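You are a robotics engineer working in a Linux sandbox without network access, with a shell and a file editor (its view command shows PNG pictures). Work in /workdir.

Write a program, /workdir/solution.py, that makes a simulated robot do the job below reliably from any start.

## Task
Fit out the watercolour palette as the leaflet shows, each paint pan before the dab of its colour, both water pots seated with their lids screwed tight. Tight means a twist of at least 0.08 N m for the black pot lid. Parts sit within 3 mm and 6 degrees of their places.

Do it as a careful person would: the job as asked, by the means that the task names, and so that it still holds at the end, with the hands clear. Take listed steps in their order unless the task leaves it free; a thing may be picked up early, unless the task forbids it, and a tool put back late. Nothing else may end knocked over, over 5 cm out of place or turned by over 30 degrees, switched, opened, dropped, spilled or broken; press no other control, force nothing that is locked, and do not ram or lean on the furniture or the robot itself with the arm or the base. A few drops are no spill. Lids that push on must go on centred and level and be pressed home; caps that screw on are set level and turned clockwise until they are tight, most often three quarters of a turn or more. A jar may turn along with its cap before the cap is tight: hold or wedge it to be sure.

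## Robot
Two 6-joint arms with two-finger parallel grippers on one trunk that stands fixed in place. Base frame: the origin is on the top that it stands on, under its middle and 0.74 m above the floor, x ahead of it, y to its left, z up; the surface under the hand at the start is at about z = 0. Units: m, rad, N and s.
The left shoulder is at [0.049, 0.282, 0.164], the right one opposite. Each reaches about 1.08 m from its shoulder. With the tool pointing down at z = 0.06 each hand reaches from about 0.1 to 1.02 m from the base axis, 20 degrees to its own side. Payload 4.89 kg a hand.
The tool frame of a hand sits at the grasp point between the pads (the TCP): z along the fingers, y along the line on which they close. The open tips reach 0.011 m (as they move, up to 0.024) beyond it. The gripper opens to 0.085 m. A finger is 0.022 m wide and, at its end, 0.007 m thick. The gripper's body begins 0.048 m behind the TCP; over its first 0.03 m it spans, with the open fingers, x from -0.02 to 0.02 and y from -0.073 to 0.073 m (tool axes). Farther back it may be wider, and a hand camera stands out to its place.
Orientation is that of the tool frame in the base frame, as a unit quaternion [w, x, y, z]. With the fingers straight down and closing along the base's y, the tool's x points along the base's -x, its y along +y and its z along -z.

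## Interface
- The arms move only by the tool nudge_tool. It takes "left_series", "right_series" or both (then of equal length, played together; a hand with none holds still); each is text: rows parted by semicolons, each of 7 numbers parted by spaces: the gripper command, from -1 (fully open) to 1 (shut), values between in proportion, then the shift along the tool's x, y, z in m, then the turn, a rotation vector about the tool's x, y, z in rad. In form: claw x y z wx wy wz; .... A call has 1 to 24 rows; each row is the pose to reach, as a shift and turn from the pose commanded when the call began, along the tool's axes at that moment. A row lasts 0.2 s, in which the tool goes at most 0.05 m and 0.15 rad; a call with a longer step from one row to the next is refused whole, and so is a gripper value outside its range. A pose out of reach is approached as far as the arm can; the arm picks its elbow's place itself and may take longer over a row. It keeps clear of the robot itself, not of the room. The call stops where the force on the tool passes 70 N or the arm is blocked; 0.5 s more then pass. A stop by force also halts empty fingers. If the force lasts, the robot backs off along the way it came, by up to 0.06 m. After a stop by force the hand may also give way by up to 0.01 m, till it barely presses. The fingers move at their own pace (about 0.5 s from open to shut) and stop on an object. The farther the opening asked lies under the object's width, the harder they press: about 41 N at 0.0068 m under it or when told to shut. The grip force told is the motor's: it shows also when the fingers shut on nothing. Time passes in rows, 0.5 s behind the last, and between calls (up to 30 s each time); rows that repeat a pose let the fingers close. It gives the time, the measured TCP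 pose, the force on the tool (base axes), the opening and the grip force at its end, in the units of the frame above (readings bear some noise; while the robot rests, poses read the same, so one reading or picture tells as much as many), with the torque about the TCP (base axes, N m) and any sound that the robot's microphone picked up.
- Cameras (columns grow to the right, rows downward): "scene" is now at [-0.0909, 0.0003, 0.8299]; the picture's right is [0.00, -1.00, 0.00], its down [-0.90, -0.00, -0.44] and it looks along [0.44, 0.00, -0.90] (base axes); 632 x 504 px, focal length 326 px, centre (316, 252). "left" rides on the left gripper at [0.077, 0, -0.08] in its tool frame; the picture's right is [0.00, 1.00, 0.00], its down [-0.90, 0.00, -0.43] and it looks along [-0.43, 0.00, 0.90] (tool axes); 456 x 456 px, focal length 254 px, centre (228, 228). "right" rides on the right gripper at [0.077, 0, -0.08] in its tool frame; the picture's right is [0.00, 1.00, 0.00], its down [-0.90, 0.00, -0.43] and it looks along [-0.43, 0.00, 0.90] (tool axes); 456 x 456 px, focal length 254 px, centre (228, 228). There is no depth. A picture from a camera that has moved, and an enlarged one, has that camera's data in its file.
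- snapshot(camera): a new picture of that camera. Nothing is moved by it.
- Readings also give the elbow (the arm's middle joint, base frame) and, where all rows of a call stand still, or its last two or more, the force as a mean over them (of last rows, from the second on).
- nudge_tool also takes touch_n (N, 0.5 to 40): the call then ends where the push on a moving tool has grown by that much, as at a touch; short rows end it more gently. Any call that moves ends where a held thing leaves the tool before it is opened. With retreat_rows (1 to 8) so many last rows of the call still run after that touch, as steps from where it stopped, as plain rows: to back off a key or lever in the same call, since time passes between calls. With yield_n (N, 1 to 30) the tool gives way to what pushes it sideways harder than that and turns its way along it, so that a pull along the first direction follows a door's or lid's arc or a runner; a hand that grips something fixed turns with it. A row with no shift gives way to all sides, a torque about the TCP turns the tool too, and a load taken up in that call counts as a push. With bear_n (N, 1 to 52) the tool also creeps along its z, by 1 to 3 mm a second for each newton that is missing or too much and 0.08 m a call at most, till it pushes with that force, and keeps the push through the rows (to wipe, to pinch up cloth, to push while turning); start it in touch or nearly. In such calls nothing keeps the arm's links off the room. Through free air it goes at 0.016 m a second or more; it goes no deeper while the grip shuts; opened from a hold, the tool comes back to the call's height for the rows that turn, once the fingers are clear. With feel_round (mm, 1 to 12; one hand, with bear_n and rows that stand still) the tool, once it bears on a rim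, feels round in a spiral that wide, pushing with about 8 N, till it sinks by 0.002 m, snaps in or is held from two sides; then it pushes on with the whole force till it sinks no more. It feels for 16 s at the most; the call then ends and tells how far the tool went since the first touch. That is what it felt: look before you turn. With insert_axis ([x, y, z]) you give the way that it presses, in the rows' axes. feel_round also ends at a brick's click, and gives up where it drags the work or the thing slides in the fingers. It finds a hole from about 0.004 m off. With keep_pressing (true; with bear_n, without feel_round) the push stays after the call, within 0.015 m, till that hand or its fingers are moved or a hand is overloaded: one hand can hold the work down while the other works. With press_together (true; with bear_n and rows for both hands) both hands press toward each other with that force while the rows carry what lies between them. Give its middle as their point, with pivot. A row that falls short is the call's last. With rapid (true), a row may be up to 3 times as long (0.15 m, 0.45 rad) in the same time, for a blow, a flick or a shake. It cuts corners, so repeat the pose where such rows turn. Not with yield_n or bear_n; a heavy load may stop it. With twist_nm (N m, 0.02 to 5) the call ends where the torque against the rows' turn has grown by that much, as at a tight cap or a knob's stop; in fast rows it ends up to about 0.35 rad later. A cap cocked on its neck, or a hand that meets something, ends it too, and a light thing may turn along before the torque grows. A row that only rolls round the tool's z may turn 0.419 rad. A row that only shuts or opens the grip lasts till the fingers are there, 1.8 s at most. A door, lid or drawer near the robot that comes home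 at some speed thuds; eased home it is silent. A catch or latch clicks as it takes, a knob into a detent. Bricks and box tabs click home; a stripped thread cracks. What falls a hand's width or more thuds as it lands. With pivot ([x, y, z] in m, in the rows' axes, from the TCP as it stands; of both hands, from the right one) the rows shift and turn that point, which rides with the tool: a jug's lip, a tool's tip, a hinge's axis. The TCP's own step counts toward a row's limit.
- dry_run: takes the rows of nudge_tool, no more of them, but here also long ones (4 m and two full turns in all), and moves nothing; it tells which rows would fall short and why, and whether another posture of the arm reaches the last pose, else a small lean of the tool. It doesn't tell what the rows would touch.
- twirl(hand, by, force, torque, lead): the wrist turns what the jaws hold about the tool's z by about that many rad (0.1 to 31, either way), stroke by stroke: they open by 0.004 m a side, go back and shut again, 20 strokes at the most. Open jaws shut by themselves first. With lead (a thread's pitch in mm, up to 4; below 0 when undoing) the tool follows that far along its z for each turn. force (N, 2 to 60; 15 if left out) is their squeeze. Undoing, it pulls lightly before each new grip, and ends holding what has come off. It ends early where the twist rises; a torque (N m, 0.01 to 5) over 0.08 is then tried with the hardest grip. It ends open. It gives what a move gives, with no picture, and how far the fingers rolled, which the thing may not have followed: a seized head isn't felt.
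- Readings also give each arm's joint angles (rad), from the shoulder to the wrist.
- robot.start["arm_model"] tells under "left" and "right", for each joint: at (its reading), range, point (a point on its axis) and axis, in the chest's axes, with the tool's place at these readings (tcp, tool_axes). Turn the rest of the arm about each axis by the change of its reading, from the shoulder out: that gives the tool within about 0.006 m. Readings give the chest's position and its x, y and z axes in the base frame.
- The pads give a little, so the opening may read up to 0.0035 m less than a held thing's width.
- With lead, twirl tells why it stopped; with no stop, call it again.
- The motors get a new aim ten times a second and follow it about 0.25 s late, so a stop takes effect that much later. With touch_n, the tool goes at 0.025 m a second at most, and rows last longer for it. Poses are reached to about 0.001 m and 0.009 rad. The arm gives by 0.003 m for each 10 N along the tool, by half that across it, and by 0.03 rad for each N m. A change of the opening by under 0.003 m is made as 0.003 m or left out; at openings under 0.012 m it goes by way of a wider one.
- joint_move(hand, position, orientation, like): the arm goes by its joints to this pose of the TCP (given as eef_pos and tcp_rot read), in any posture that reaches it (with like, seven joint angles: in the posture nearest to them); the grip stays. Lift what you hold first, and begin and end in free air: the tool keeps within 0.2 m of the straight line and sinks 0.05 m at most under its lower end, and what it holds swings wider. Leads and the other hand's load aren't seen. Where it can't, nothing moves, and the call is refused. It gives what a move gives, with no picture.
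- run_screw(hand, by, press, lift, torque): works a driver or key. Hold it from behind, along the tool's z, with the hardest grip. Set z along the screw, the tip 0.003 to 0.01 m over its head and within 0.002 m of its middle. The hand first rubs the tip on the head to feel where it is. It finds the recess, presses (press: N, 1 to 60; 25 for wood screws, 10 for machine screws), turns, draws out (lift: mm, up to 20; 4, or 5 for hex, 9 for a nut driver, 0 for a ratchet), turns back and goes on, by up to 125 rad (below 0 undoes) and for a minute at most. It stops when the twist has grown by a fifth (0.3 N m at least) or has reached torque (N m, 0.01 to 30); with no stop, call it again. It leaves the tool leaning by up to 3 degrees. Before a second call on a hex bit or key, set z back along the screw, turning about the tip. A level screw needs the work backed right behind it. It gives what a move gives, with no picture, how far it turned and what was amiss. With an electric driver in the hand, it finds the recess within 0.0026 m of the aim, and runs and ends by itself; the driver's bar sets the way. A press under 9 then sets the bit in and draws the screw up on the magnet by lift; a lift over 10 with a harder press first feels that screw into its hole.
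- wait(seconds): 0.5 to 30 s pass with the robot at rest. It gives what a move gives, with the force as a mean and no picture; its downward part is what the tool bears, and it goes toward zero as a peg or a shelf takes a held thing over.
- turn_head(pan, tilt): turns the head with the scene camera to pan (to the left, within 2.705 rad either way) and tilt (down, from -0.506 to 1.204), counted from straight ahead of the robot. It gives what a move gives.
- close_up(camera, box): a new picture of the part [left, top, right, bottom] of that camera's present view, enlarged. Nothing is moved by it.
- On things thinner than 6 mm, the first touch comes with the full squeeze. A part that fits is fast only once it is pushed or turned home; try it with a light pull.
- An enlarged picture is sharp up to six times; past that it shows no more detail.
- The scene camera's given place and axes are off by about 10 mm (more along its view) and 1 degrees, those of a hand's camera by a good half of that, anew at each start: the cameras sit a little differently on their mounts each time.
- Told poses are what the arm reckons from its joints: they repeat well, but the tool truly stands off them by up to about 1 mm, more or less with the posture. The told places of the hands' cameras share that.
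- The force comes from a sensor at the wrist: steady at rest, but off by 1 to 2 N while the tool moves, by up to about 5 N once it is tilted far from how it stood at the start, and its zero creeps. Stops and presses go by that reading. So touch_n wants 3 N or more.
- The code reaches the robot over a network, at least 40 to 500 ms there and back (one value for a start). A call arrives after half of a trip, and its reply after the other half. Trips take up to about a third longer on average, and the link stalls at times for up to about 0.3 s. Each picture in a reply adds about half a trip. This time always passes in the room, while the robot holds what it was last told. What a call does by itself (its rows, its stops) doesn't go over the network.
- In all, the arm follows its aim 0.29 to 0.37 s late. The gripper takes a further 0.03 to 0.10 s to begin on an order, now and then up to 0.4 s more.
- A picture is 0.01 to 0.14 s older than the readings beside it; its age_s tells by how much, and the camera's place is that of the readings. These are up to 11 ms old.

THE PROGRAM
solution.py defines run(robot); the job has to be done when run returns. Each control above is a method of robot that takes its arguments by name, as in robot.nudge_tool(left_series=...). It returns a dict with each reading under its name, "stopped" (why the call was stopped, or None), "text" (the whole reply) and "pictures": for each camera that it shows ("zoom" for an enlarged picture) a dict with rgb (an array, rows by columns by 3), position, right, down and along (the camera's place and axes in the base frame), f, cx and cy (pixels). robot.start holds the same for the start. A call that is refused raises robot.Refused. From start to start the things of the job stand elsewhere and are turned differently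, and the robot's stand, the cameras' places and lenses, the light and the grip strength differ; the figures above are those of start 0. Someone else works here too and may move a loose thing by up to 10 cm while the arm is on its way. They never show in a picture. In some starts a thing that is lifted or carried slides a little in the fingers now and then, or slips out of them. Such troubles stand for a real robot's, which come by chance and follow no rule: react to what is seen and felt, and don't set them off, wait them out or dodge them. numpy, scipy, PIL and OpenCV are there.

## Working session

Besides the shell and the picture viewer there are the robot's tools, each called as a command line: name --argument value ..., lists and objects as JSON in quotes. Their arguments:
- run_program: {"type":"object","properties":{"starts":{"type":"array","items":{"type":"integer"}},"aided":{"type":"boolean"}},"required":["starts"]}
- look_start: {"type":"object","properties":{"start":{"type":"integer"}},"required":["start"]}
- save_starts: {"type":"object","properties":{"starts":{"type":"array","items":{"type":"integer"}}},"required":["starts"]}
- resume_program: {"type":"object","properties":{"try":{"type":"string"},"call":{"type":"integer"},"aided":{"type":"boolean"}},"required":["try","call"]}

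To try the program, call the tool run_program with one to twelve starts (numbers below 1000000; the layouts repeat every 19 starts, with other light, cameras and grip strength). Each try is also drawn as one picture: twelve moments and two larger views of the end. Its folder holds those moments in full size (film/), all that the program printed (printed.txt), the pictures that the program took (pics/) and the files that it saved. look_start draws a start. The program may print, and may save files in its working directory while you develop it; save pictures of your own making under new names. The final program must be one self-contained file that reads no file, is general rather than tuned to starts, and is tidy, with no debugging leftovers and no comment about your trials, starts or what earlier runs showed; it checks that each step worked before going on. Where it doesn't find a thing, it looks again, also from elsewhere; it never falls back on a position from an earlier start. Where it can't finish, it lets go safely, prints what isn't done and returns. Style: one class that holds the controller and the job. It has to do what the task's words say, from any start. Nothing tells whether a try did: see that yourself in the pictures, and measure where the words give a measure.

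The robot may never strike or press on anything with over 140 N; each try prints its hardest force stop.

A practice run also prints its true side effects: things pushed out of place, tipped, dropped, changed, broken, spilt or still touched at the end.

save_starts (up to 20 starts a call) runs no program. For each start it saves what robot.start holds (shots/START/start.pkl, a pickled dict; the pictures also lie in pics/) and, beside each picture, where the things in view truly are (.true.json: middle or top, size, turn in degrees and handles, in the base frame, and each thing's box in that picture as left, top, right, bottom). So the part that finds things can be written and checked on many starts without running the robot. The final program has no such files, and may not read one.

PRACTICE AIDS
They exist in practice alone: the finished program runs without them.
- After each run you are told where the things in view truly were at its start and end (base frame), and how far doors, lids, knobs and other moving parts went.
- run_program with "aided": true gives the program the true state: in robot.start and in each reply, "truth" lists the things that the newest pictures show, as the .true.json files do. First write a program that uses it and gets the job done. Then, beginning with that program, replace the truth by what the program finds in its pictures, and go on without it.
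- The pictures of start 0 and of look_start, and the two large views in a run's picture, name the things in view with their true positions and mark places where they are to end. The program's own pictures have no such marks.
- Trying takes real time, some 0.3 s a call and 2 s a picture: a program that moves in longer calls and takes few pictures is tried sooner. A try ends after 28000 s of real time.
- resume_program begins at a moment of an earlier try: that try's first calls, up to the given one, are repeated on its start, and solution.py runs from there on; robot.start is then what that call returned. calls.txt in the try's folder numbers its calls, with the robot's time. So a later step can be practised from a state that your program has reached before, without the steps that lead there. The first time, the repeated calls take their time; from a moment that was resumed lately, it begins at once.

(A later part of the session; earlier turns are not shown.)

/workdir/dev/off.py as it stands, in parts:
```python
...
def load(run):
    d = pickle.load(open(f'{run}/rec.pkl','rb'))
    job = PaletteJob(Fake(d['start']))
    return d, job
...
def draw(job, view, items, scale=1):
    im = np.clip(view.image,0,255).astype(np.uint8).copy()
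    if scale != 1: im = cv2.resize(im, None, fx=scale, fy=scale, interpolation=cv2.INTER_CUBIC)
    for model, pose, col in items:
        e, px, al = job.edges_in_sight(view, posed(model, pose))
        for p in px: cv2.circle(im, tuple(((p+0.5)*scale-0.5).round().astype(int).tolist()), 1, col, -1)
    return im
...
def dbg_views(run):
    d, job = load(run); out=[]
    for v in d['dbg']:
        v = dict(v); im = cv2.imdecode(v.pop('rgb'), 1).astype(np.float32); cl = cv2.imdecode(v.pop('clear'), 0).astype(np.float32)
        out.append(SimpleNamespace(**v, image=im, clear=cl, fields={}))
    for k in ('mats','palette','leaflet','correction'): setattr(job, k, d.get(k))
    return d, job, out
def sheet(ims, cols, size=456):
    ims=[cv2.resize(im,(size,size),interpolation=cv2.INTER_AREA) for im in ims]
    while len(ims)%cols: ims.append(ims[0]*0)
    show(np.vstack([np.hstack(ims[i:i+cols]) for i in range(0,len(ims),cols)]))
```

run_program --starts '[120,121,122,123,124,125,126,127,128,129]' --aided true

```text
start 120: the program ran to its end; ended at 1085 s after 839 calls; force stops 0; side effects: none; picture: runs/026_start120/film.png
truly, at the start (base frame, m): studio palette middle [0.301, 0.028, 0.018], turned -91.0 degrees; yellow paint pan middle [0.456, 0.388, 0.017], turned -107.0 degrees; orange paint pan middle [0.307, 0.216, 0.017], turned -154.0 degrees; red paint pan middle [0.41, 0.464, 0.017], turned 40.0 degrees; pink paint pan middle [0.233, 0.315, 0.017], turned 171.0 degrees; purple paint pan middle [0.412, 0.274, 0.017], turned 100.0 degrees; blue paint pan middle [0.319, 0.293, 0.017], turned -47.0 degrees; teal paint pan middle [0.442, 0.338, 0.017], turned -82.0 degrees; brown paint pan middle [0.364, 0.47, 0.017], turned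 16.0 degrees; grey paint pan middle [0.444, 0.227, 0.017], turned -32.0 degrees; black paint pan middle [0.513, 0.359, 0.013], turned 35.0 degrees; square water pot middle [0.306, -0.193, 0.028], turned 13.0 degrees; white mixing dish middle [0.422, -0.372, 0.018], turned 23.0 degrees; square water pot middle [0.455, -0.274, 0.028], turned 30.0 degrees; white mixing dish middle [0.33, -0.386, 0.018], turned -140.0 degrees; red watercolour brush middle [0.204, -0.263, 0.023], turned -92.0 degrees
truly, at the end (base frame, m): studio palette middle [0.3, 0.027, 0.018], turned -91.0 degrees; yellow paint pan middle [0.375, 0.154, 0.023], turned 89.0 degrees; orange paint pan middle [0.374, 0.121, 0.023], turned 89.0 degrees; red paint pan middle [0.374, 0.088, 0.023], turned -91.0 degrees; pink paint pan middle [0.373, 0.055, 0.023], turned 89.0 degrees; purple paint pan middle [0.373, 0.022, 0.023], turned 89.0 degrees; blue paint pan middle [0.372, -0.011, 0.023], turned -91.0 degrees; teal paint pan middle [0.315, 0.155, 0.023], turned 89.0 degrees; green paint pan middle [0.314, 0.122, 0.023], turned -91.0 degrees; beige paint pan middle [0.314, 0.089, 0.023], turned 89.0 degrees; brown paint pan middle [0.313, 0.056, 0.023], turned -91.0 degrees; grey paint pan middle [0.313, 0.023, 0.023], turned -91.0 degrees; black paint pan middle [0.312, -0.01, 0.023], turned -91.0 degrees; square water pot middle [0.373, -0.086, 0.03], turned -2.0 degrees; white mixing dish middle [0.227, -0.081, 0.024], turned 79.0 degrees; square water pot middle [0.303, -0.085, 0.03], turned -2.0 degrees
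tries [3, 2, 2, 2, 2, 2, 2, 6, 3, 2, 2, 2, 3, 3, 2, 2, 2, 6, 2, 3]
The palette is fitted out.
cpu 49

start 121: the program ran to its end; ended at 937 s after 667 calls; force stops 0; side effects: none; picture: runs/026_start121/film.png
truly, at the start (base frame, m): studio palette middle [0.306, -0.025, 0.018], turned -13.0 degrees; yellow paint pan middle [0.334, 0.377, 0.017], turned -79.0 degrees; orange paint pan middle [0.476, 0.24, 0.017], turned 122.0 degrees; red paint pan middle [0.476, 0.34, 0.017], turned 70.0 degrees; pink paint pan middle [0.482, 0.154, 0.011], turned -91.0 degrees; purple paint pan middle [0.345, 0.316, 0.017], turned -70.0 degrees; blue paint pan middle [0.315, 0.229, 0.017], turned -67.0 degrees; teal paint pan middle [0.45, 0.431, 0.014], turned 16.0 degrees; green paint pan middle [0.405, 0.345, 0.017], turned -88.0 degrees; beige paint pan middle [0.195, 0.306, 0.014], turned -52.0 degrees; brown paint pan middle [0.397, 0.424, 0.017], turned 77.0 degrees; grey paint pan middle [0.281, 0.419, 0.017], turned 106.0 degrees; black paint pan middle [0.4, 0.201, 0.017], turned -119.0 degrees; square water pot middle [0.399, -0.35, 0.028], turned 15.0 degrees; white mixing dish middle [0.481, -0.417, 0.018], turned -40.0 degrees; square water pot middle [0.46, -0.329, 0.028], turned 74.0 degrees
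truly, at the end (base frame, m): studio palette middle [0.306, -0.025, 0.018], turned -13.0 degrees; yellow paint pan middle [0.196, 0.073, 0.023], turned 168.0 degrees; orange paint pan middle [0.229, 0.066, 0.023], turned 168.0 degrees; red paint pan middle [0.261, 0.059, 0.023], turned -13.0 degrees; pink paint pan middle [0.293, 0.052, 0.023], turned -13.0 degrees; purple paint pan middle [0.326, 0.044, 0.023], turned -13.0 degrees; blue paint pan middle [0.358, 0.037, 0.023], turned -12.0 degrees; teal paint pan middle [0.183, 0.015, 0.023], turned -13.0 degrees; green paint pan middle [0.216, 0.008, 0.023], turned 167.0 degrees; beige paint pan middle [0.248, 0.0, 0.023], turned -13.0 degrees; brown paint pan middle [0.28, -0.007, 0.023], turned -13.0 degrees; grey paint pan middle [0.312, -0.014, 0.023], turned 167.0 degrees; black paint pan middle [0.344, -0.022, 0.023], turned 167.0 degrees; square water pot middle [0.416, -0.046, 0.03], turned -14.0 degrees; white mixing dish middle [0.333, -0.105, 0.024], turned 6.0 degrees; square water pot middle [0.431, 0.023, 0.03], turned 166.0 degrees
tries [2, 2, 2, 2, 2, 2, 2, 2, 3, 2, 2, 2, 2, 2, 2, 2, 2, 2, 2, 2]
The palette is fitted out.
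cpu 45

start 122: the program ran to its end; ended at 1218 s after 770 calls; force stops 0; side effects: none; picture: runs/026_start122/film.png
truly, at the start (base frame, m): studio palette middle [0.328, -0.011, 0.018], turned 176.0 degrees; yellow paint pan middle [0.322, 0.368, 0.017], turned -8.0 degrees; orange paint pan middle [0.417, 0.203, 0.017], turned 89.0 degrees; red paint pan middle [0.507, 0.311, 0.013], turned -32.0 degrees; pink paint pan middle [0.4, 0.425, 0.017], turned 141.0 degrees; purple paint pan middle [0.321, 0.422, 0.017], turned 101.0 degrees; blue paint pan middle [0.258, 0.41, 0.017], turned 110.0 degrees; teal paint pan middle [0.52, 0.269, 0.011], turned -32.0 degrees; green paint pan middle [0.19, 0.229, 0.014], turned 43.0 degrees; beige paint pan middle [0.295, 0.201, 0.017], turned 55.0 degrees; brown paint pan middle [0.207, 0.352, 0.017], turned 91.0 degrees; grey paint pan middle [0.392, 0.333, 0.017], turned -123.0 degrees; black paint pan middle [0.272, 0.254, 0.017], turned 93.0 degrees; square water pot middle [0.243, -0.193, 0.028], turned -100.0 degrees; white mixing dish middle [0.39, -0.185, 0.018], turned -180.0 degrees; square water pot middle [0.204, -0.399, 0.028], turned -77.0 degrees
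truly, at the end (base frame, m): studio palette middle [0.328, -0.011, 0.018], turned 176.0 degrees; yellow paint pan middle [0.452, -0.092, 0.023], turned -4.0 degrees; orange paint pan middle [0.419, -0.089, 0.023], turned 176.0 degrees; red paint pan middle [0.386, -0.087, 0.023], turned -4.0 degrees; pink paint pan middle [0.353, -0.085, 0.023], turned 176.0 degrees; purple paint pan middle [0.319, -0.083, 0.023], turned -4.0 degrees; blue paint pan middle [0.287, -0.081, 0.023], turned 176.0 degrees; teal paint pan middle [0.456, -0.032, 0.023], turned -3.0 degrees; green paint pan middle [0.423, -0.03, 0.023], turned 176.0 degrees; beige paint pan middle [0.389, -0.027, 0.023], turned -4.0 degrees; brown paint pan middle [0.356, -0.025, 0.023], turned 176.0 degrees; grey paint pan middle [0.323, -0.023, 0.023], turned 177.0 degrees; black paint pan middle [0.291, -0.021, 0.023], turned 177.0 degrees; square water pot middle [0.212, -0.077, 0.03], turned -94.0 degrees; white mixing dish middle [0.29, 0.064, 0.024], turned -153.0 degrees; square water pot middle [0.216, -0.008, 0.03], turned 175.0 degrees
tries [4, 2, 2, 2, 2, 3, 2, 4, 2, 4, 2, 2, 2, 2, 2, 2, 2, 2, 2, 2]
The palette is fitted out.
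cpu 61

start 123: the program ran to its end; ended at 933 s after 718 calls; force stops 0; side effects: none; picture: runs/026_start123/film.png
truly, at the start (base frame, m): studio palette middle [0.32, -0.029, 0.018], turned 167.0 degrees; yellow paint pan middle [0.265, 0.275, 0.017], turned -174.0 degrees; orange paint pan middle [0.389, 0.306, 0.017], turned -13.0 degrees; red paint pan middle [0.436, 0.359, 0.017], turned 173.0 degrees; pink paint pan middle [0.232, 0.198, 0.017], turned 139.0 degrees; blue paint pan middle [0.194, 0.325, 0.014], turned 128.0 degrees; teal paint pan middle [0.366, 0.172, 0.017], turned -47.0 degrees; green paint pan middle [0.396, 0.431, 0.014], turned 164.0 degrees; beige paint pan middle [0.324, 0.303, 0.017], turned -106.0 degrees; brown paint pan middle [0.281, 0.41, 0.017], turned -159.0 degrees; grey paint pan middle [0.451, 0.148, 0.008], turned -87.0 degrees; black paint pan middle [0.295, 0.368, 0.017], turned 88.0 degrees; square water pot middle [0.427, -0.381, 0.028], turned 111.0 degrees; white mixing dish middle [0.317, -0.255, 0.018], turned -102.0 degrees; square water pot middle [0.206, -0.214, 0.028], turned 8.0 degrees; white mixing dish middle [0.35, -0.407, 0.018], turned -88.0 degrees
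truly, at the end (base frame, m): studio palette middle [0.32, -0.029, 0.018], turned 167.0 degrees; yellow paint pan middle [0.429, -0.127, 0.023], turned 167.0 degrees; orange paint pan middle [0.397, -0.12, 0.023], turned -13.0 degrees; red paint pan middle [0.365, -0.113, 0.023], turned 167.0 degrees; pink paint pan middle [0.333, -0.106, 0.023], turned 167.0 degrees; purple paint pan middle [0.301, -0.098, 0.023], turned -13.0 degrees; blue paint pan middle [0.268, -0.091, 0.023], turned 167.0 degrees; teal paint pan middle [0.443, -0.069, 0.023], turned -13.0 degrees; green paint pan middle [0.41, -0.062, 0.023], turned 167.0 degrees; beige paint pan middle [0.378, -0.054, 0.023], turned 167.0 degrees; brown paint pan middle [0.346, -0.048, 0.023], turned -13.0 degrees; grey paint pan middle [0.314, -0.04, 0.023], turned -13.0 degrees; black paint pan middle [0.281, -0.033, 0.023], turned -13.0 degrees; square water pot middle [0.21, -0.009, 0.03], turned 166.0 degrees; white mixing dish middle [0.294, 0.051, 0.024], turned -49.0 degrees; square water pot middle [0.195, -0.077, 0.03], turned -13.0 degrees
tries [2, 2, 2, 2, 3, 3, 2, 3, 2, 3, 2, 2, 2, 2, 2, 2, 2, 2, 2, 2]
The palette is fitted out.
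cpu 51

start 124: the program ran to its end; ended at 890 s after 685 calls; force stops 0; side effects: none; picture: runs/026_start124/film.png
truly, at the start (base frame, m): studio palette middle [0.318, 0.085, 0.018], turned -90.0 degrees; red paint pan middle [0.369, 0.45, 0.017], turned -128.0 degrees; pink paint pan middle [0.272, 0.283, 0.017], turned -115.0 degrees; blue paint pan middle [0.318, 0.336, 0.017], turned 75.0 degrees; teal paint pan middle [0.413, 0.432, 0.017], turned -175.0 degrees; green paint pan middle [0.354, 0.284, 0.017], turned -141.0 degrees; beige paint pan middle [0.433, 0.387, 0.017], turned 4.0 degrees; brown paint pan middle [0.421, 0.533, 0.017], turned 44.0 degrees; grey paint pan middle [0.407, 0.321, 0.017], turned 126.0 degrees; black paint pan middle [0.503, 0.384, 0.013], turned -28.0 degrees; square water pot middle [0.438, -0.187, 0.028], turned -149.0 degrees; white mixing dish middle [0.453, -0.36, 0.017], turned 4.0 degrees; square water pot middle [0.394, -0.252, 0.028], turned -149.0 degrees; white mixing dish middle [0.333, -0.31, 0.018], turned -88.0 degrees; red watercolour brush middle [0.2, -0.225, 0.023], turned -88.0 degrees; blue watercolour brush middle [0.25, -0.238, 0.023], turned -88.0 degrees
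truly, at the end (base frame, m): studio palette middle [0.318, 0.085, 0.018], turned -90.0 degrees; yellow paint pan middle [0.39, 0.214, 0.023], turned 90.0 degrees; orange paint pan middle [0.39, 0.181, 0.023], turned -90.0 degrees; red paint pan middle [0.39, 0.147, 0.023], turned 90.0 degrees; pink paint pan middle [0.39, 0.114, 0.023], turned 90.0 degrees; purple paint pan middle [0.39, 0.082, 0.023], turned -90.0 degrees; blue paint pan middle [0.39, 0.049, 0.023], turned -90.0 degrees; teal paint pan middle [0.33, 0.214, 0.023], turned 90.0 degrees; green paint pan middle [0.33, 0.181, 0.023], turned 90.0 degrees; beige paint pan middle [0.33, 0.148, 0.023], turned -90.0 degrees; brown paint pan middle [0.33, 0.115, 0.023], turned -90.0 degrees; grey paint pan middle [0.33, 0.082, 0.023], turned 90.0 degrees; black paint pan middle [0.33, 0.049, 0.023], turned -90.0 degrees; square water pot middle [0.392, -0.026, 0.03], turned 179.0 degrees; white mixing dish middle [0.246, -0.024, 0.024], turned 143.0 degrees; square water pot middle [0.322, -0.027, 0.03], turned 179.0 degrees
tries [3, 2, 2, 2, 2, 2, 2, 2, 2, 2, 2, 2, 2, 2, 2, 2, 2, 2, 2, 3]
The palette is fitted out.
cpu 46

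start 125: the program ran to its end; ended at 988 s after 671 calls; force stops 0; side effects: none; picture: runs/026_start125/film.png
truly, at the start (base frame, m): studio palette middle [0.256, -0.023, 0.018], turned -87.0 degrees; yellow paint pan middle [0.455, 0.409, 0.017], turned 35.0 degrees; orange paint pan middle [0.432, 0.161, 0.015], turned 36.0 degrees; red paint pan middle [0.451, 0.243, 0.017], turned 168.0 degrees; pink paint pan middle [0.292, 0.216, 0.017], turned 59.0 degrees; purple paint pan middle [0.231, 0.325, 0.017], turned 110.0 degrees; teal paint pan middle [0.515, 0.309, 0.013], turned -126.0 degrees; green paint pan middle [0.383, 0.437, 0.013], turned -138.0 degrees; beige paint pan middle [0.401, 0.341, 0.017], turned 86.0 degrees; brown paint pan middle [0.316, 0.167, 0.017], turned 88.0 degrees; grey paint pan middle [0.35, 0.359, 0.017], turned 149.0 degrees; black paint pan middle [0.281, 0.36, 0.017], turned -41.0 degrees; square water pot middle [0.477, -0.228, 0.028], turned 87.0 degrees; white mixing dish middle [0.505, -0.392, 0.018], turned 35.0 degrees; square water pot middle [0.447, -0.303, 0.028], turned 64.0 degrees; white mixing dish middle [0.36, -0.443, 0.018], turned 33.0 degrees
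truly, at the end (base frame, m): studio palette middle [0.258, -0.022, 0.018], turned -87.0 degrees; yellow paint pan middle [0.322, 0.11, 0.023], turned -87.0 degrees; orange paint pan middle [0.324, 0.077, 0.023], turned -87.0 degrees; red paint pan middle [0.268, 0.007, 0.023], turned 93.0 degrees; pink paint pan middle [0.328, 0.011, 0.023], turned -87.0 degrees; purple paint pan middle [0.33, -0.022, 0.023], turned 93.0 degrees; blue paint pan middle [0.332, -0.055, 0.023], turned -87.0 degrees; teal paint pan middle [0.262, 0.106, 0.023], turned 93.0 degrees; green paint pan middle [0.264, 0.073, 0.023], turned 93.0 degrees; beige paint pan middle [0.266, 0.041, 0.023], turned -87.0 degrees; brown paint pan middle [0.326, 0.043, 0.023], turned 93.0 degrees; grey paint pan middle [0.27, -0.026, 0.023], turned 93.0 degrees; black paint pan middle [0.272, -0.058, 0.023], turned -87.0 degrees; square water pot middle [0.338, -0.13, 0.03], turned 93.0 degrees; white mixing dish middle [0.192, -0.137, 0.024], turned 101.0 degrees; square water pot middle [0.268, -0.134, 0.03], turned 92.0 degrees
tries [2, 2, 2, 2, 2, 3, 2, 2, 2, 2, 2, 2, 2, 2, 2, 2, 2, 2, 2, 2]
The palette is fitted out.
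cpu 48

start 126: the program ran to its end; ended at 1264 s after 772 calls; force stops 0; side effects: none; picture: runs/026_start126/film.png
truly, at the start (base frame, m): studio palette middle [0.318, -0.015, 0.018], turned -90.0 degrees; yellow paint pan middle [0.387, 0.297, 0.017], turned 73.0 degrees; orange paint pan middle [0.467, 0.166, 0.017], turned -31.0 degrees; red paint pan middle [0.207, 0.259, 0.017], turned -83.0 degrees; pink paint pan middle [0.237, 0.165, 0.015], turned -159.0 degrees; purple paint pan middle [0.418, 0.432, 0.014], turned -34.0 degrees; blue paint pan middle [0.272, 0.439, 0.013], turned 158.0 degrees; teal paint pan middle [0.312, 0.307, 0.017], turned -151.0 degrees; green paint pan middle [0.283, 0.257, 0.017], turned 84.0 degrees; beige paint pan middle [0.453, 0.327, 0.017], turned -7.0 degrees; brown paint pan middle [0.36, 0.18, 0.017], turned -44.0 degrees; grey paint pan middle [0.311, 0.39, 0.017], turned 3.0 degrees; square water pot middle [0.442, -0.35, 0.028], turned -47.0 degrees; white mixing dish middle [0.474, -0.431, 0.018], turned 12.0 degrees; square water pot middle [0.189, -0.204, 0.024], turned 103.0 degrees; white mixing dish middle [0.34, -0.445, 0.018], turned -91.0 degrees
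truly, at the end (base frame, m): studio palette middle [0.317, -0.017, 0.018], turned -90.0 degrees; yellow paint pan middle [0.39, 0.111, 0.023], turned -90.0 degrees; orange paint pan middle [0.39, 0.078, 0.023], turned -90.0 degrees; red paint pan middle [0.39, 0.045, 0.023], turned -90.0 degrees; pink paint pan middle [0.39, 0.012, 0.023], turned -90.0 degrees; purple paint pan middle [0.39, -0.021, 0.023], turned -90.0 degrees; blue paint pan middle [0.389, -0.054, 0.023], turned 90.0 degrees; teal paint pan middle [0.33, 0.111, 0.023], turned 90.0 degrees; green paint pan middle [0.33, 0.079, 0.023], turned -90.0 degrees; beige paint pan middle [0.33, 0.045, 0.023], turned -90.0 degrees; brown paint pan middle [0.329, 0.012, 0.023], turned -90.0 degrees; grey paint pan middle [0.33, -0.02, 0.023], turned -90.0 degrees; black paint pan middle [0.329, -0.054, 0.023], turned 90.0 degrees; square water pot middle [0.32, -0.129, 0.03], turned -1.0 degrees; white mixing dish middle [0.245, -0.126, 0.024], turned 77.0 degrees; square water pot middle [0.39, -0.129, 0.03], turned 89.0 degrees
tries [2, 2, 2, 4, 2, 2, 2, 2, 2, 2, 2, 5, 2, 2, 2, 2, 2, 2, 2, 2]
The palette is fitted out.
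cpu 60

start 127: the program ran to its end; ended at 1524 s after 1118 calls; force stops 0; side effects: none; picture: runs/026_start127/film.png
truly, at the start (base frame, m): studio palette middle [0.379, -0.02, 0.018], turned 88.0 degrees; yellow paint pan middle [0.369, 0.262, 0.017], turned 168.0 degrees; orange paint pan middle [0.487, 0.178, 0.017], turned 121.0 degrees; red paint pan middle [0.398, 0.435, 0.008], turned -97.0 degrees; pink paint pan middle [0.502, 0.291, 0.017], turned -43.0 degrees; purple paint pan middle [0.373, 0.348, 0.017], turned 134.0 degrees; blue paint pan middle [0.318, 0.212, 0.017], turned 123.0 degrees; teal paint pan middle [0.209, 0.434, 0.008], turned -83.0 degrees; green paint pan middle [0.224, 0.384, 0.017], turned -84.0 degrees; beige paint pan middle [0.454, 0.244, 0.017], turned 109.0 degrees; brown paint pan middle [0.499, 0.401, 0.017], turned 139.0 degrees; grey paint pan middle [0.447, 0.305, 0.017], turned 131.0 degrees; black paint pan middle [0.379, 0.205, 0.017], turned 74.0 degrees; square water pot middle [0.465, -0.265, 0.028], turned 61.0 degrees; white mixing dish middle [0.441, -0.461, 0.018], turned -77.0 degrees; square water pot middle [0.312, -0.4, 0.028], turned -179.0 degrees
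truly, at the end (base frame, m): studio palette middle [0.375, -0.018, 0.018], turned 87.0 degrees; yellow paint pan middle [0.295, -0.142, 0.023], turned 87.0 degrees; orange paint pan middle [0.297, -0.109, 0.023], turned 87.0 degrees; red paint pan middle [0.299, -0.076, 0.023], turned 87.0 degrees; pink paint pan middle [0.301, -0.043, 0.023], turned -93.0 degrees; purple paint pan middle [0.303, -0.01, 0.023], turned 86.0 degrees; blue paint pan middle [0.305, 0.023, 0.023], turned 86.0 degrees; teal paint pan middle [0.355, -0.145, 0.023], turned 87.0 degrees; green paint pan middle [0.357, -0.112, 0.023], turned 87.0 degrees; beige paint pan middle [0.359, -0.079, 0.023], turned 87.0 degrees; brown paint pan middle [0.361, -0.046, 0.023], turned 87.0 degrees; grey paint pan middle [0.363, -0.013, 0.023], turned 87.0 degrees; black paint pan middle [0.365, 0.02, 0.023], turned -93.0 degrees; square water pot middle [0.308, 0.098, 0.03], turned 176.0 degrees; white mixing dish middle [0.449, 0.022, 0.024], turned -18.0 degrees; square water pot middle [0.377, 0.094, 0.03], turned -95.0 degrees
tries [2, 2, 2, 2, 2, 2, 16, 2, 2, 2, 2, 2, 2, 2, 2, 2, 2, 2, 3, 2]
tries [0, 0, 0, 0, 0, 0, 3, 0, 0, 0, 0, 0, 0, 0, 0, 0, 0, 0, 0, 0]
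The palette is fitted out.
cpu 126

start 128: the program ran to its end; ended at 1144 s after 781 calls; force stops 0; side effects: none; picture: runs/026_start128/film.png
truly, at the start (base frame, m): studio palette middle [0.305, -0.051, 0.018], turned -180.0 degrees; yellow paint pan middle [0.342, 0.442, 0.011], turned 86.0 degrees; orange paint pan middle [0.457, 0.151, 0.011], turned -97.0 degrees; red paint pan middle [0.283, 0.282, 0.017], turned -17.0 degrees; pink paint pan middle [0.408, 0.357, 0.017], turned -163.0 degrees; purple paint pan middle [0.452, 0.373, 0.017], turned -153.0 degrees; blue paint pan middle [0.248, 0.434, 0.014], turned 35.0 degrees; teal paint pan middle [0.224, 0.357, 0.017], turned 103.0 degrees; green paint pan middle [0.319, 0.363, 0.017], turned 124.0 degrees; beige paint pan middle [0.375, 0.203, 0.017], turned 27.0 degrees; brown paint pan middle [0.418, 0.228, 0.017], turned 174.0 degrees; grey paint pan middle [0.469, 0.31, 0.017], turned 133.0 degrees; black paint pan middle [0.179, 0.199, 0.011], turned 164.0 degrees; square water pot middle [0.486, -0.244, 0.028], turned 13.0 degrees; white mixing dish middle [0.474, -0.447, 0.018], turned -115.0 degrees; square water pot middle [0.265, -0.451, 0.028], turned 81.0 degrees
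truly, at the end (base frame, m): studio palette middle [0.306, -0.051, 0.018], turned 180.0 degrees; yellow paint pan middle [0.433, -0.123, 0.023], turned 0.0 degrees; orange paint pan middle [0.401, -0.123, 0.023], turned 0.0 degrees; red paint pan middle [0.368, -0.123, 0.023], turned 0.0 degrees; pink paint pan middle [0.334, -0.123, 0.023], turned 180.0 degrees; purple paint pan middle [0.301, -0.123, 0.023], turned -180.0 degrees; blue paint pan middle [0.269, -0.123, 0.023], turned 180.0 degrees; teal paint pan middle [0.434, -0.063, 0.023], turned 179.0 degrees; green paint pan middle [0.4, -0.063, 0.023], turned 180.0 degrees; beige paint pan middle [0.367, -0.063, 0.023], turned 0.0 degrees; brown paint pan middle [0.335, -0.063, 0.023], turned -180.0 degrees; grey paint pan middle [0.301, -0.063, 0.023], turned 180.0 degrees; black paint pan middle [0.269, -0.063, 0.023], turned -180.0 degrees; square water pot middle [0.193, -0.125, 0.03], turned -1.0 degrees; white mixing dish middle [0.196, 0.021, 0.024], turned -26.0 degrees; square water pot middle [0.194, -0.055, 0.03], turned 179.0 degrees
tries [6, 2, 2, 2, 2, 3, 3, 2, 2, 2, 2, 2, 2, 2, 2, 2, 2, 2, 2, 2]
The palette is fitted out.
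cpu 67

start 129: the program ran to its end; ended at 1138 s after 769 calls; force stops 0; side effects: none; picture: runs/026_start129/film.png
truly, at the start (base frame, m): studio palette middle [0.289, 0.113, 0.018], turned -8.0 degrees; yellow paint pan middle [0.377, 0.453, 0.017], turned -36.0 degrees; orange paint pan middle [0.307, 0.413, 0.017], turned -76.0 degrees; red paint pan middle [0.181, 0.466, 0.017], turned -6.0 degrees; pink paint pan middle [0.459, 0.516, 0.015], turned -118.0 degrees; purple paint pan middle [0.326, 0.515, 0.017], turned 43.0 degrees; blue paint pan middle [0.268, 0.467, 0.017], turned 8.0 degrees; teal paint pan middle [0.176, 0.415, 0.017], turned -42.0 degrees; green paint pan middle [0.161, 0.287, 0.017], turned 52.0 degrees; beige paint pan middle [0.461, 0.412, 0.014], turned 79.0 degrees; brown paint pan middle [0.257, 0.388, 0.017], turned -139.0 degrees; grey paint pan middle [0.395, 0.304, 0.017], turned -4.0 degrees; black paint pan middle [0.226, 0.309, 0.017], turned -74.0 degrees; square water pot middle [0.343, -0.17, 0.028], turned 26.0 degrees; white mixing dish middle [0.362, -0.315, 0.018], turned -92.0 degrees; square water pot middle [0.413, -0.203, 0.028], turned -39.0 degrees
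truly, at the end (base frame, m): studio palette middle [0.289, 0.113, 0.018], turned -8.0 degrees; yellow paint pan middle [0.173, 0.202, 0.023], turned -8.0 degrees; orange paint pan middle [0.206, 0.197, 0.023], turned 172.0 degrees; red paint pan middle [0.238, 0.193, 0.023], turned -8.0 degrees; pink paint pan middle [0.271, 0.188, 0.023], turned 172.0 degrees; purple paint pan middle [0.304, 0.183, 0.023], turned -8.0 degrees; blue paint pan middle [0.336, 0.178, 0.023], turned -8.0 degrees; teal paint pan middle [0.164, 0.143, 0.023], turned -8.0 degrees; green paint pan middle [0.197, 0.138, 0.023], turned -8.0 degrees; beige paint pan middle [0.23, 0.134, 0.023], turned -8.0 degrees; brown paint pan middle [0.263, 0.129, 0.023], turned 171.0 degrees; grey paint pan middle [0.295, 0.124, 0.023], turned -9.0 degrees; black paint pan middle [0.328, 0.119, 0.023], turned -8.0 degrees; square water pot middle [0.411, 0.17, 0.03], turned 81.0 degrees; white mixing dish middle [0.324, 0.035, 0.024], turned -42.0 degrees; square water pot middle [0.401, 0.101, 0.03], turned -9.0 degrees
tries [2, 2, 3, 2, 2, 2, 7, 3, 2, 3, 2, 2, 2, 2, 2, 2, 2, 2, 2, 2]
The palette is fitted out.
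cpu 48
```

```bash
cd /workdir; export OMP_NUM_THREADS=1 OPENBLAS_NUM_THREADS=1; python dev/chk.py runs/026_* | cut -c1-200; python - <<'E'
exec(open('/workdir/dev/off.py').read())
np.set_printoptions(precision=2)
d,job=load('runs/026_start125')
for s in d['slots'][:12]: print(s.name,s.tint,'|',*s.part.tints)
E
```

```text
026_start120 pans 1.2 tilt 0 pal 1 l0.8/0 l0.1/1 b0.8/0 b1.7/0 d1.0/0 d1.0/0 maxtries 6 {'FEEL': 9, 'press': 4, 'holds': 1, 'go': 4, 'STOP': 1}
026_start121 pans 1.8 tilt 0 pal 0 l1.0/1 l1.1/1 b0.8/1 b0.2/0 d1.0/0 d1.0/0 maxtries 3 {}
026_start122 pans 1.4 tilt 0 pal 0 l0.1/1 l0.3/0 b0.9/0 b1.0/0 d1.6/0 d1.5/0 maxtries 4 {'press': 1, 'again': 1}
026_start123 pans 1.2 tilt 0 pal 0 l2.1/2 l1.9/1 b0.6/1 b0.2/1 d1.2/0 d1.6/0 maxtries 3 {'FEEL': 1, 'again': 1}
026_start124 pans 1.1 tilt 0 pal 0 l0.9/1 l1.1/1 b0.5/0 b0.5/0 d1.0/0 d1.1/0 maxtries 3 {'FEEL': 2, 'go': 1}
026_start125 pans 69.2 tilt 0 pal 2 l1.0/1 l0.6/2 b0.9/0 b1.2/0 d0.5/0 d0.6/0 maxtries 3 {'FEEL': 2}
026_start126 pans 1.5 tilt 0 pal 2 l0.6/1 l0.5/1 b1.1/0 b1.0/0 d1.5/0 d1.5/0 maxtries 5 {'FEEL': 4, 'again': 1, 'go': 1, 'STOP': 1}
026_start127 pans 1.5 tilt 0 pal 4 l0.4/1 l0.9/1 b1.1/0 b0.4/0 d1.0/0 d0.9/0 maxtries 3 {'FEEL': 6, 'go': 37}
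026_start128 pans 1.1 tilt 0 pal 1 l1.0/1 l0.8/1 b0.5/0 b0.5/0 d1.1/0? d1.1/0? maxtries 6 {'go': 1}
026_start129 pans 1.4 tilt 0 pal 0 l0.9/1 l1.1/1 b0.8/1 b0.7/1 d1.1/0 d1.0/0 maxtries 7 {'FEEL': 2, 'again': 1, 'go': 3}
paint pan 1 [0.91 0.81 0.17] | [1.05 0.91 0.32] [1.07 0.92 0.17] [1.05 0.89 0.08]
paint pan 2 [0.96 0.54 0.22] | [1.02 0.53 0.15] [1.04 0.52 0.13] [0.99 0.49 0.12]
paint pan 3 [0.24 0.26 0.25] | [0.49 0.33 0.28] [0.43 0.26 0.17] [0.45 0.28 0.19]
paint pan 4 [1.01 0.49 0.82] | [1.03 0.54 0.82] [1.02 0.49 0.78] [1.01 0.48 0.78]
paint pan 5 [0.42 0.23 0.72] | [0.49 0.3  0.75] [0.42 0.23 0.68] [0.49 0.31 0.76]
paint pan 6 [0.23 0.35 0.83] | [0.31 0.42 0.9 ] [0.3  0.4  0.87] [0.39 0.46 0.86] [0.2  0.31 0.79] [0.21 0.33 0.83]
paint pan 7 [0.18 0.65 0.71] | [0.19 0.7  0.72] [0.17 0.63 0.66] [0.18 0.64 0.67]
paint pan 8 [0.25 0.53 0.2 ] | [0.32 0.65 0.25] [0.27 0.58 0.2 ] [0.29 0.62 0.22]
paint pan 9 [0.9  0.8  0.63] | [0.94 0.79 0.57] [0.79 0.66 0.48] [0.9  0.75 0.53]
paint pan 10 [0.38 0.23 0.16] | [0.86 0.26 0.25] [0.82 0.19 0.17] [0.78 0.19 0.17]
paint pan 11 [0.46 0.49 0.53] | [0.61 0.64 0.66] [0.5  0.52 0.55] [0.55 0.58 0.61]
paint pan 12 [0.24 0.25 0.27] | [0.27 0.27 0.28] [0.17 0.17 0.17] [0.18 0.18 0.17]
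```

```bash
cd /workdir; grep -n "paint pan 6 try 1 " runs/026_start127/log.txt | head -2; awk '/paint pan 6 try 1 /{f=1} /paint pan 7 try 1 /{f=0} f' runs/026_start127/log.txt | cut -c1-230 | head -120
```

```text
47:  297 #205 PLAN paint pan 6 try 1 pan@[318 211  16] tilt 1 left cost 0.91 w 0.032 lean 1/0 
  297 #205 PLAN paint pan 6 try 1 pan@[318 211  16] tilt 1 left cost 0.91 w 0.032 lean 1/0 
  302 #209   again ag 0.97 d[ 0.27  0.08 -0.38] r[0.1 0.2 0.3]
  313 #217   held ag [0.9  0.9  0.89 0.88 0.73 0.55] d[ 0.01 -1.35  1.59] r[ 0.   0.5 -0.1]
  313 #218   palette ag [0.78 0.78] n 338 d[-0.13 -0.07  0.  ] r[ 0.  0. -0.]
  322 #222   push 1.9s d[-0.1 -0.5 -3.1] r[0. 0. 0.] []
  323 #223   press d[-0.66 -0.64 -2.12] r[ 0.3 -0.2 -0.2] F [-2.1  1.2  8.8] calls 5
  328 #227   again ag 0.99 d[ 0.85  0.33 -0.55] r[ 0.5 -0.2  0.1]
  328 #228   palette ag [0.84 0.84] n 422 d[0.01 0.09 0.  ] r[ 0.  0. -0.]
```

```bash
cd /workdir; export OMP_NUM_THREADS=1 OPENBLAS_NUM_THREADS=1; cat > /tmp/t.py <<'E'
exec(open('/workdir/dev/off.py').read())
d,job,vs=dbg_views('runs/026_start125'); ims=[]
for v in [v for v in vs if v.tag=='cal' and v.camera!='scene']:
    im=draw(job,v,[(job.models['palette'],v.items[0][1],(0,255,0))]); im[(v.clear<0.5)&((np.indices(v.clear.shape).sum(0)%8)==0)] = (255,0,255); ims.append(im)
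sheet(ims,4,456)
E
python /tmp/t.py; grep -vE "palette ag|  push|  press d|held ag|again ag" runs/026_start127/log.txt | cut -c1-200 | sed -n 1,110p
```

```text
    7 #5 find_palette 0.92
   33 #21 calibrate left 4
   60 #41 calibrate right 4
   78 #62 STOCK [ 0.33 -0.34  0.01] r0.22 views 3 cpu 14 gone [] new 7 [] missing {'pan': 12, 'dish': np.int64(1)}
  113 #85 STOCK [0.35 0.29 0.01] r0.22 views 3 cpu 2 gone [] new 12 [] missing {'dish': np.int64(1)}
  113 #85 PLAN paint pan 1 try 1 pan@[369 261  16] tilt 1 left cost 0.90 w 0.032 lean 1/0 
  150 #109 PLAN paint pan 2 try 1 pan@[486 177  17] tilt 0 left cost 0.90 w 0.032 lean 0/0 
  183 #132 PLAN paint pan 3 try 1 pan@[397 434   8] tilt 1 left cost 1.21 w 0.032 lean 1/0 
  223 #157 PLAN paint pan 4 try 1 pan@[501 290  17] tilt 0 left cost 0.91 w 0.032 lean 0/0 
  258 #176   FEEL 7.8s d[-1.5  0.5 -3.4] r[ 0.1 -0.1  0.1] ['the left tool went since the first touch: [-0.0016, 0.0001, -0.0034]']
  264 #182 PLAN paint pan 5 try 1 pan@[372 347  16] tilt 1 left cost 0.91 w 0.032 lean 1/0 
  297 #205 PLAN paint pan 6 try 1 pan@[318 211  16] tilt 1 left cost 0.91 w 0.032 lean 1/0 
  328 #228 PLAN paint pan 7 try 1 pan@[209 433   8] tilt 1 left cost 4.07 w 0.021 lean 19/20 STAGE [0.36 0.47 0.01] tilt 0
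  349 #242   go FAILED left [0.36 0.47 0.09] [ 0.    0.34 -0.94]
  349 #242 PLAN paint pan 7 try 2 pan@[208 433   7] tilt 1 left cost 0.14 w 0.021 lean 19/20 
  349 #247   go FAILED left [ 0.36 -0.15  0.09] [ 0.34 -0.01 -0.94]
  349 #247 PLAN paint pan 7 try 3 pan@[208 433   7] tilt 1 left cost 0.24 w 0.021 lean 19/20 
  349 #252   go FAILED left [ 0.36 -0.15  0.09] [-0.34  0.01 -0.94]
  349 #252 PLAN paint pan 7 try 4 pan@[208 433   7] tilt 1 left cost 0.18 w 0.021 lean 19/20 STAGE [0.36 0.47 0.01] tilt 0
  349 #257   go FAILED left [0.36 0.47 0.09] [-0.17  0.3  -0.94]
  349 #257 PLAN paint pan 7 try 5 pan@[208 433   7] tilt 1 left cost 0.20 w 0.021 lean 19/20 STAGE [0.36 0.47 0.01] tilt 0
  349 #262   go FAILED left [0.36 0.46 0.09] [ 0.17 -0.3  -0.94]
  349 #262 PLAN paint pan 7 try 6 pan@[208 433   7] tilt 1 left cost 0.22 w 0.021 lean 19/20 STAGE [0.36 0.47 0.01] tilt 0
  349 #267   go FAILED left [0.35 0.47 0.09] [-0.3   0.17 -0.94]
  349 #267 PLAN paint pan 7 try 7 pan@[208 433   7] tilt 1 left cost 0.24 w 0.021 lean 19/20 STAGE [0.36 0.47 0.01] tilt 0
  349 #272   go FAILED left [0.36 0.46 0.09] [-0.   -0.34 -0.94]
  349 #272 PLAN paint pan 7 try 8 pan@[208 433   7] tilt 1 left cost 0.27 w 0.021 lean 19/20 STAGE [0.36 0.47 0.01] tilt 0
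  349 #277   go FAILED left [0.35 0.47 0.09] [-0.34  0.   -0.94]
  349 #277 PLAN paint pan 7 try 9 pan@[208 433   7] tilt 1 left cost 0.28 w 0.021 lean 19/20 STAGE [0.36 0.47 0.01] tilt 0
  349 #282   go FAILED left [0.36 0.46 0.09] [-0.17 -0.3  -0.94]
  349 #282 PLAN paint pan 7 try 10 pan@[208 433   7] tilt 1 left cost 0.14 w 0.021 lean 19/20 STAGE [0.35 0.37 0.02] tilt 0
  349 #287   go FAILED left [0.36 0.37 0.09] [ 0.17  0.3  -0.94]
  349 #287 PLAN paint pan 7 try 11 pan@[208 433   7] tilt 1 left cost 0.17 w 0.021 lean 19/20 STAGE [0.35 0.37 0.02] tilt 0
  349 #292   go FAILED left [0.35 0.37 0.09] [ 0.    0.34 -0.94]
  349 #292 PLAN paint pan 7 try 12 pan@[208 433   7] tilt 1 left cost 0.18 w 0.021 lean 19/20 STAGE [0.35 0.37 0.02] tilt 0
  349 #297   go FAILED left [0.36 0.36 0.09] [ 0.17 -0.3  -0.94]
  349 #297 PLAN paint pan 7 try 13 pan@[208 433   7] tilt 1 left cost 0.21 w 0.021 lean 19/20 STAGE [0.35 0.37 0.02] tilt 0
  349 #302   go FAILED left [0.35 0.37 0.09] [-0.17  0.3  -0.94]
  349 #302 PLAN paint pan 7 try 14 pan@[208 433   7] tilt 1 left cost 0.22 w 0.021 lean 19/20 STAGE [0.35 0.37 0.02] tilt 0
  349 #307   go FAILED left [0.35 0.36 0.09] [-0.   -0.34 -0.94]
  349 #307 PLAN paint pan 7 try 15 pan@[208 433   7] tilt 1 left cost 0.25 w 0.021 lean 19/20 STAGE [0.35 0.37 0.02] tilt 0
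  349 #312   go FAILED left [0.35 0.37 0.09] [-0.3   0.17 -0.94]
  349 #312 PLAN paint pan 7 try 16 pan@[208 433   7] tilt 1 left cost 0.26 w 0.021 lean 19/20 STAGE [0.35 0.37 0.02] tilt 0
  349 #317   go FAILED left [0.35 0.36 0.09] [-0.17 -0.3  -0.94]
  349 #322   go FAILED left [0.36 0.47 0.11] [-0.33 -0.04 -0.94]
  349 #322   go FAILED left [0.37 0.39 0.12] [-0.33 -0.04 -0.94]
  349 #322   go FAILED left [0.34 0.32 0.12] [-0.33 -0.04 -0.94]
  349 #327   go FAILED left [0.28 0.22 0.12] [-0.33 -0.04 -0.94]
  349 #332   go FAILED left [0.43 0.45 0.11] [-0.33 -0.04 -0.94]
  410 #357 STOCK [0.21 0.43 0.01] r0.13 views 3 cpu 4 gone [] new 1 ['pan@[209 433   8] tilt 1 ag 0.94 ev 0.36'] missing {'dish': np.int64(1)}
  410 #357 PLAN paint pan 8 try 1 pan@[223 383  17] tilt 0 left cost 2.51 w 0.021 lean 20/20 
  469 #385 PLAN paint pan 9 try 1 pan@[453 243  17] tilt 0 left cost 0.92 w 0.032 lean 0/0 
  514 #404   FEEL 17.6s d[-3.6  3.8 -3.8] r[-0.4 -0.4 -0.5] ['the left tool went since the first touch: [-0.0035, 0.0039, -0.0002]']
  520 #410 PLAN paint pan 10 try 1 pan@[498 400  17] tilt 1 left cost 0.91 w 0.032 lean 1/0 
  557 #430   FEEL 7.6s d[-1.1  0.2 -3.2] r[ 0.3 -1.1  0.2] ['the left tool went since the first touch: [-0.0013, 0.0003, -0.0032]']
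  564 #437 PLAN paint pan 11 try 1 pan@[447 304  17] tilt 0 left cost 0.91 w 0.032 lean 0/0 
  599 #456   FEEL 7.3s d[-1.3  0.2 -3.6] r[-0.1 -0.7  0.4] ['the left tool went since the first touch: [-0.0014, 0.0005, -0.0035]']
  605 #462 PLAN paint pan 12 try 1 pan@[379 204  16] tilt 0 left cost 0.93 w 0.032 lean 0/0 
  646 #481   FEEL 8.8s d[ 0.4  1.9 -4.8] r[1.3 0.6 0.2] ['the left tool went since the first touch: [0.0003, 0.002, -0.0046]']
  653 #488 PLAN water pot 1 try 1 pot@[ 465 -265   28] tilt 1 right cost 0.99 w 0.036 lean 1/0 
  691 #513 PLAN water pot 2 try 1 pot@[ 312 -400   27] tilt 1 right cost 0.99 w 0.036 lean 1/0 
  724 #536 PLAN lid of water pot 1 try 1 lid@[ 280 -230   16] tilt 0 right cost 0.52 w 0.037 lean 0/0 
  828 #589   tighten True zero 0.0 [-0.11, 0.0, 0.11, 0.11, 0.12, 0.14]
  832 #591   screw [(68.0, [-1.0, -1.4, 3.4], 0.0), (66.4, [0.0, -0.7, 4.3], 0.01), (65.1, [-0.9, -1.2, 3.8], 0.0), (64.0, [-0.2, -0.7, 1.8], -0.11)]
  832 #591 PLAN lid of water pot 2 try 1 lid@[ 209 -227   16] tilt 1 right cost 0.56 w 0.037 lean 10/10 
  937 #646   tighten True zero 0.0 [-0.02, 0.01, 0.08, 0.09, 0.1, 0.11, 0.13, 0.15]
  940 #648   screw [(68.4, [-0.8, -0.3, 3.4], 0.01), (66.7, [-1.6, 0.0, 3.4], 0.0), (65.7, [-0.2, -0.6, 3.0], 0.0), (64.5, [-0.3, -0.7, 0.8], -0.02)]
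  940 #648 PLAN red brush try 1 brush@[ 217 -333   22] tilt 0 right cost 0.13 w 0.012 lean 14/14 
  973 #670 PLAN blue brush try 1 brush@[ 267 -347   22] tilt 0 right cost 0.13 w 0.012 lean 14/14 
 1030 #717 STOCK [0.21 0.43 0.01] r0.20 views 3 cpu 6 gone [] new 0 [] missing {'dish': np.int64(1)}
 1055 #739 STOCK [0.35 0.29 0.01] r0.22 views 3 cpu 5 gone [] new 0 [] missing {'dish': np.int64(1)}
 1081 #762 STOCK [ 0.33 -0.34  0.01] r0.22 views 3 cpu 5 gone [] new 0 [] missing {'dish': np.int64(1)}
 1105 #783 STOCK [ 0.38 -0.02  0.01] r0.20 views 3 cpu 6 gone [] new 0 [] missing {'dish': np.int64(1)}
 1131 #806 STOCK [0.22 0.5  0.01] r0.20 views 3 cpu 5 gone [] new 0 [] missing {'dish': np.int64(1)}
 1155 #827 STOCK [0.22 0.2  0.01] r0.20 views 3 cpu 5 gone [] new 0 [] missing {'dish': np.int64(1)}
 1181 #850 STOCK [ 0.22 -0.2   0.01] r0.20 views 3 cpu 5 gone [] new 0 [] missing {'dish': np.int64(1)}
 1198 #864   go FAILED right [ 0.3  -0.59  0.3 ] [-0.21  0.28 -0.94]
 1204 #871 STOCK [ 0.22 -0.5   0.01] r0.20 views 3 cpu 5 gone [] new 1 ['dish@[ 347 -465   15] tilt 14 ag 0.65 ev 0.15'] missing {'dish': np.int64(1)}
 1217 #880   go FAILED left [0.66 0.49 0.28] [-0.52  0.04 -0.85]
 1222 #887   go FAILED left [0.64 0.39 0.29] [-0.46  0.33 -0.82]
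 1222 #887   go FAILED left [0.64 0.59 0.29] [-0.47 -0.26 -0.84]
 1230 #895 STOCK [0.48 0.5  0.01] r0.20 views 3 cpu 3 gone [] new 0 [] missing {'dish': np.int64(1)}
 1240 #903   go FAILED left [0.66 0.19 0.28] [-0.52  0.04 -0.85]
 1246 #910   go FAILED left [0.64 0.09 0.29] [-0.46  0.33 -0.82]
 1246 #910   go FAILED left [0.64 0.29 0.29] [-0.47 -0.26 -0.84]
 1253 #918 STOCK [0.48 0.2  0.01] r0.20 views 3 cpu 5 gone [] new 0 [] missing {'dish': np.int64(1)}
 1270 #928   go FAILED right [ 0.66 -0.19  0.28] [-0.52 -0.04 -0.85]
 1276 #935   go FAILED right [ 0.64 -0.09  0.29] [-0.46 -0.33 -0.82]
 1276 #935   go FAILED right [ 0.64 -0.28  0.29] [-0.47  0.26 -0.84]
 1283 #943 STOCK [ 0.48 -0.2   0.01] r0.20 views 3 cpu 5 gone [] new 0 [] missing {'dish': np.int64(1)}
 1294 #950   go FAILED right [ 0.66 -0.49  0.28] [-0.52 -0.04 -0.85]
 1294 #950   go FAILED right [ 0.56 -0.59  0.3 ] [-0.21  0.28 -0.94]
 1294 #950   go FAILED right [ 0.64 -0.39  0.29] [-0.46 -0.33 -0.82]
 1294 #950   go FAILED right [ 0.64 -0.58  0.29] [-0.47  0.26 -0.84]
 1300 #957   go FAILED right [ 0.71 -0.5   0.28] [-0.65  0.   -0.76]
 1300 #957   go FAILED right [ 0.54 -0.5   0.3 ] [-0.17  0.   -0.99]
 1300 #957 STOCK [ 0.48 -0.5   0.01] r0.20 views 2 cpu 1 gone ['dish@[ 347 -465   15] tilt 14'] new 1 ['dish@[ 350 -464   18] tilt 0 ag 0.92 ev 0.38'] missing {}
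 1300 #957 PLAN mixing dish 1 try 1 dish@[ 443 -461   18] tilt 0 right cost 0.65 w 0.05 lean 0/0 
 1334 #980 PLAN mixing dish 1 try 2 dish@[450  23  26] tilt 5 right cost 0.65 w 0.05 lean 5/0 
 1364 #1003 PLAN mixing dish 2 try 1 dish@[ 350 -464   18] tilt 0 right cost 0.65 w 0.05 lean 0/0 
 1398 #1026 ROUND tries [2, 2, 2, 2, 2, 2, 16, 2, 2, 2, 2, 2, 2, 2, 2, 2, 2, 2, 3, 2]
 1414 #1047 STOCK [ 0.38 -0.02  0.01] r0.18 views 3 cpu 1 gone [] new 0 [] missing {}
 1414 #1047 PLAN paint pan 7 try 1 pan@[209 433   8] tilt 1 left cost 4.07 w 0.021 lean 19/20 STAGE [0.36 0.47 0.01] tilt 0
 1455 #1070 PLAN paint pan 7 try 2 pan@[355 464   7] tilt 0 left cost 0.90 w 0.032 lean 0/0 
 1493 #1089   FEEL 8.3s d[-1.4  0.5 -3.6] r[0.  0.  0.7] ['the left tool went since the first touch: [-0.0014, 0.0007, -0.0037]']
 1499 #1095 ROUND tries [0, 0, 0, 0, 0, 0, 3, 0, 0, 0, 0, 0, 0, 0, 0, 0, 0, 0, 0, 0]
 1516 #1116 STOCK [ 0.37 -0.02  0.01] r0.18 views 3 cpu 1 gone [] new 0 [] missing {}
```

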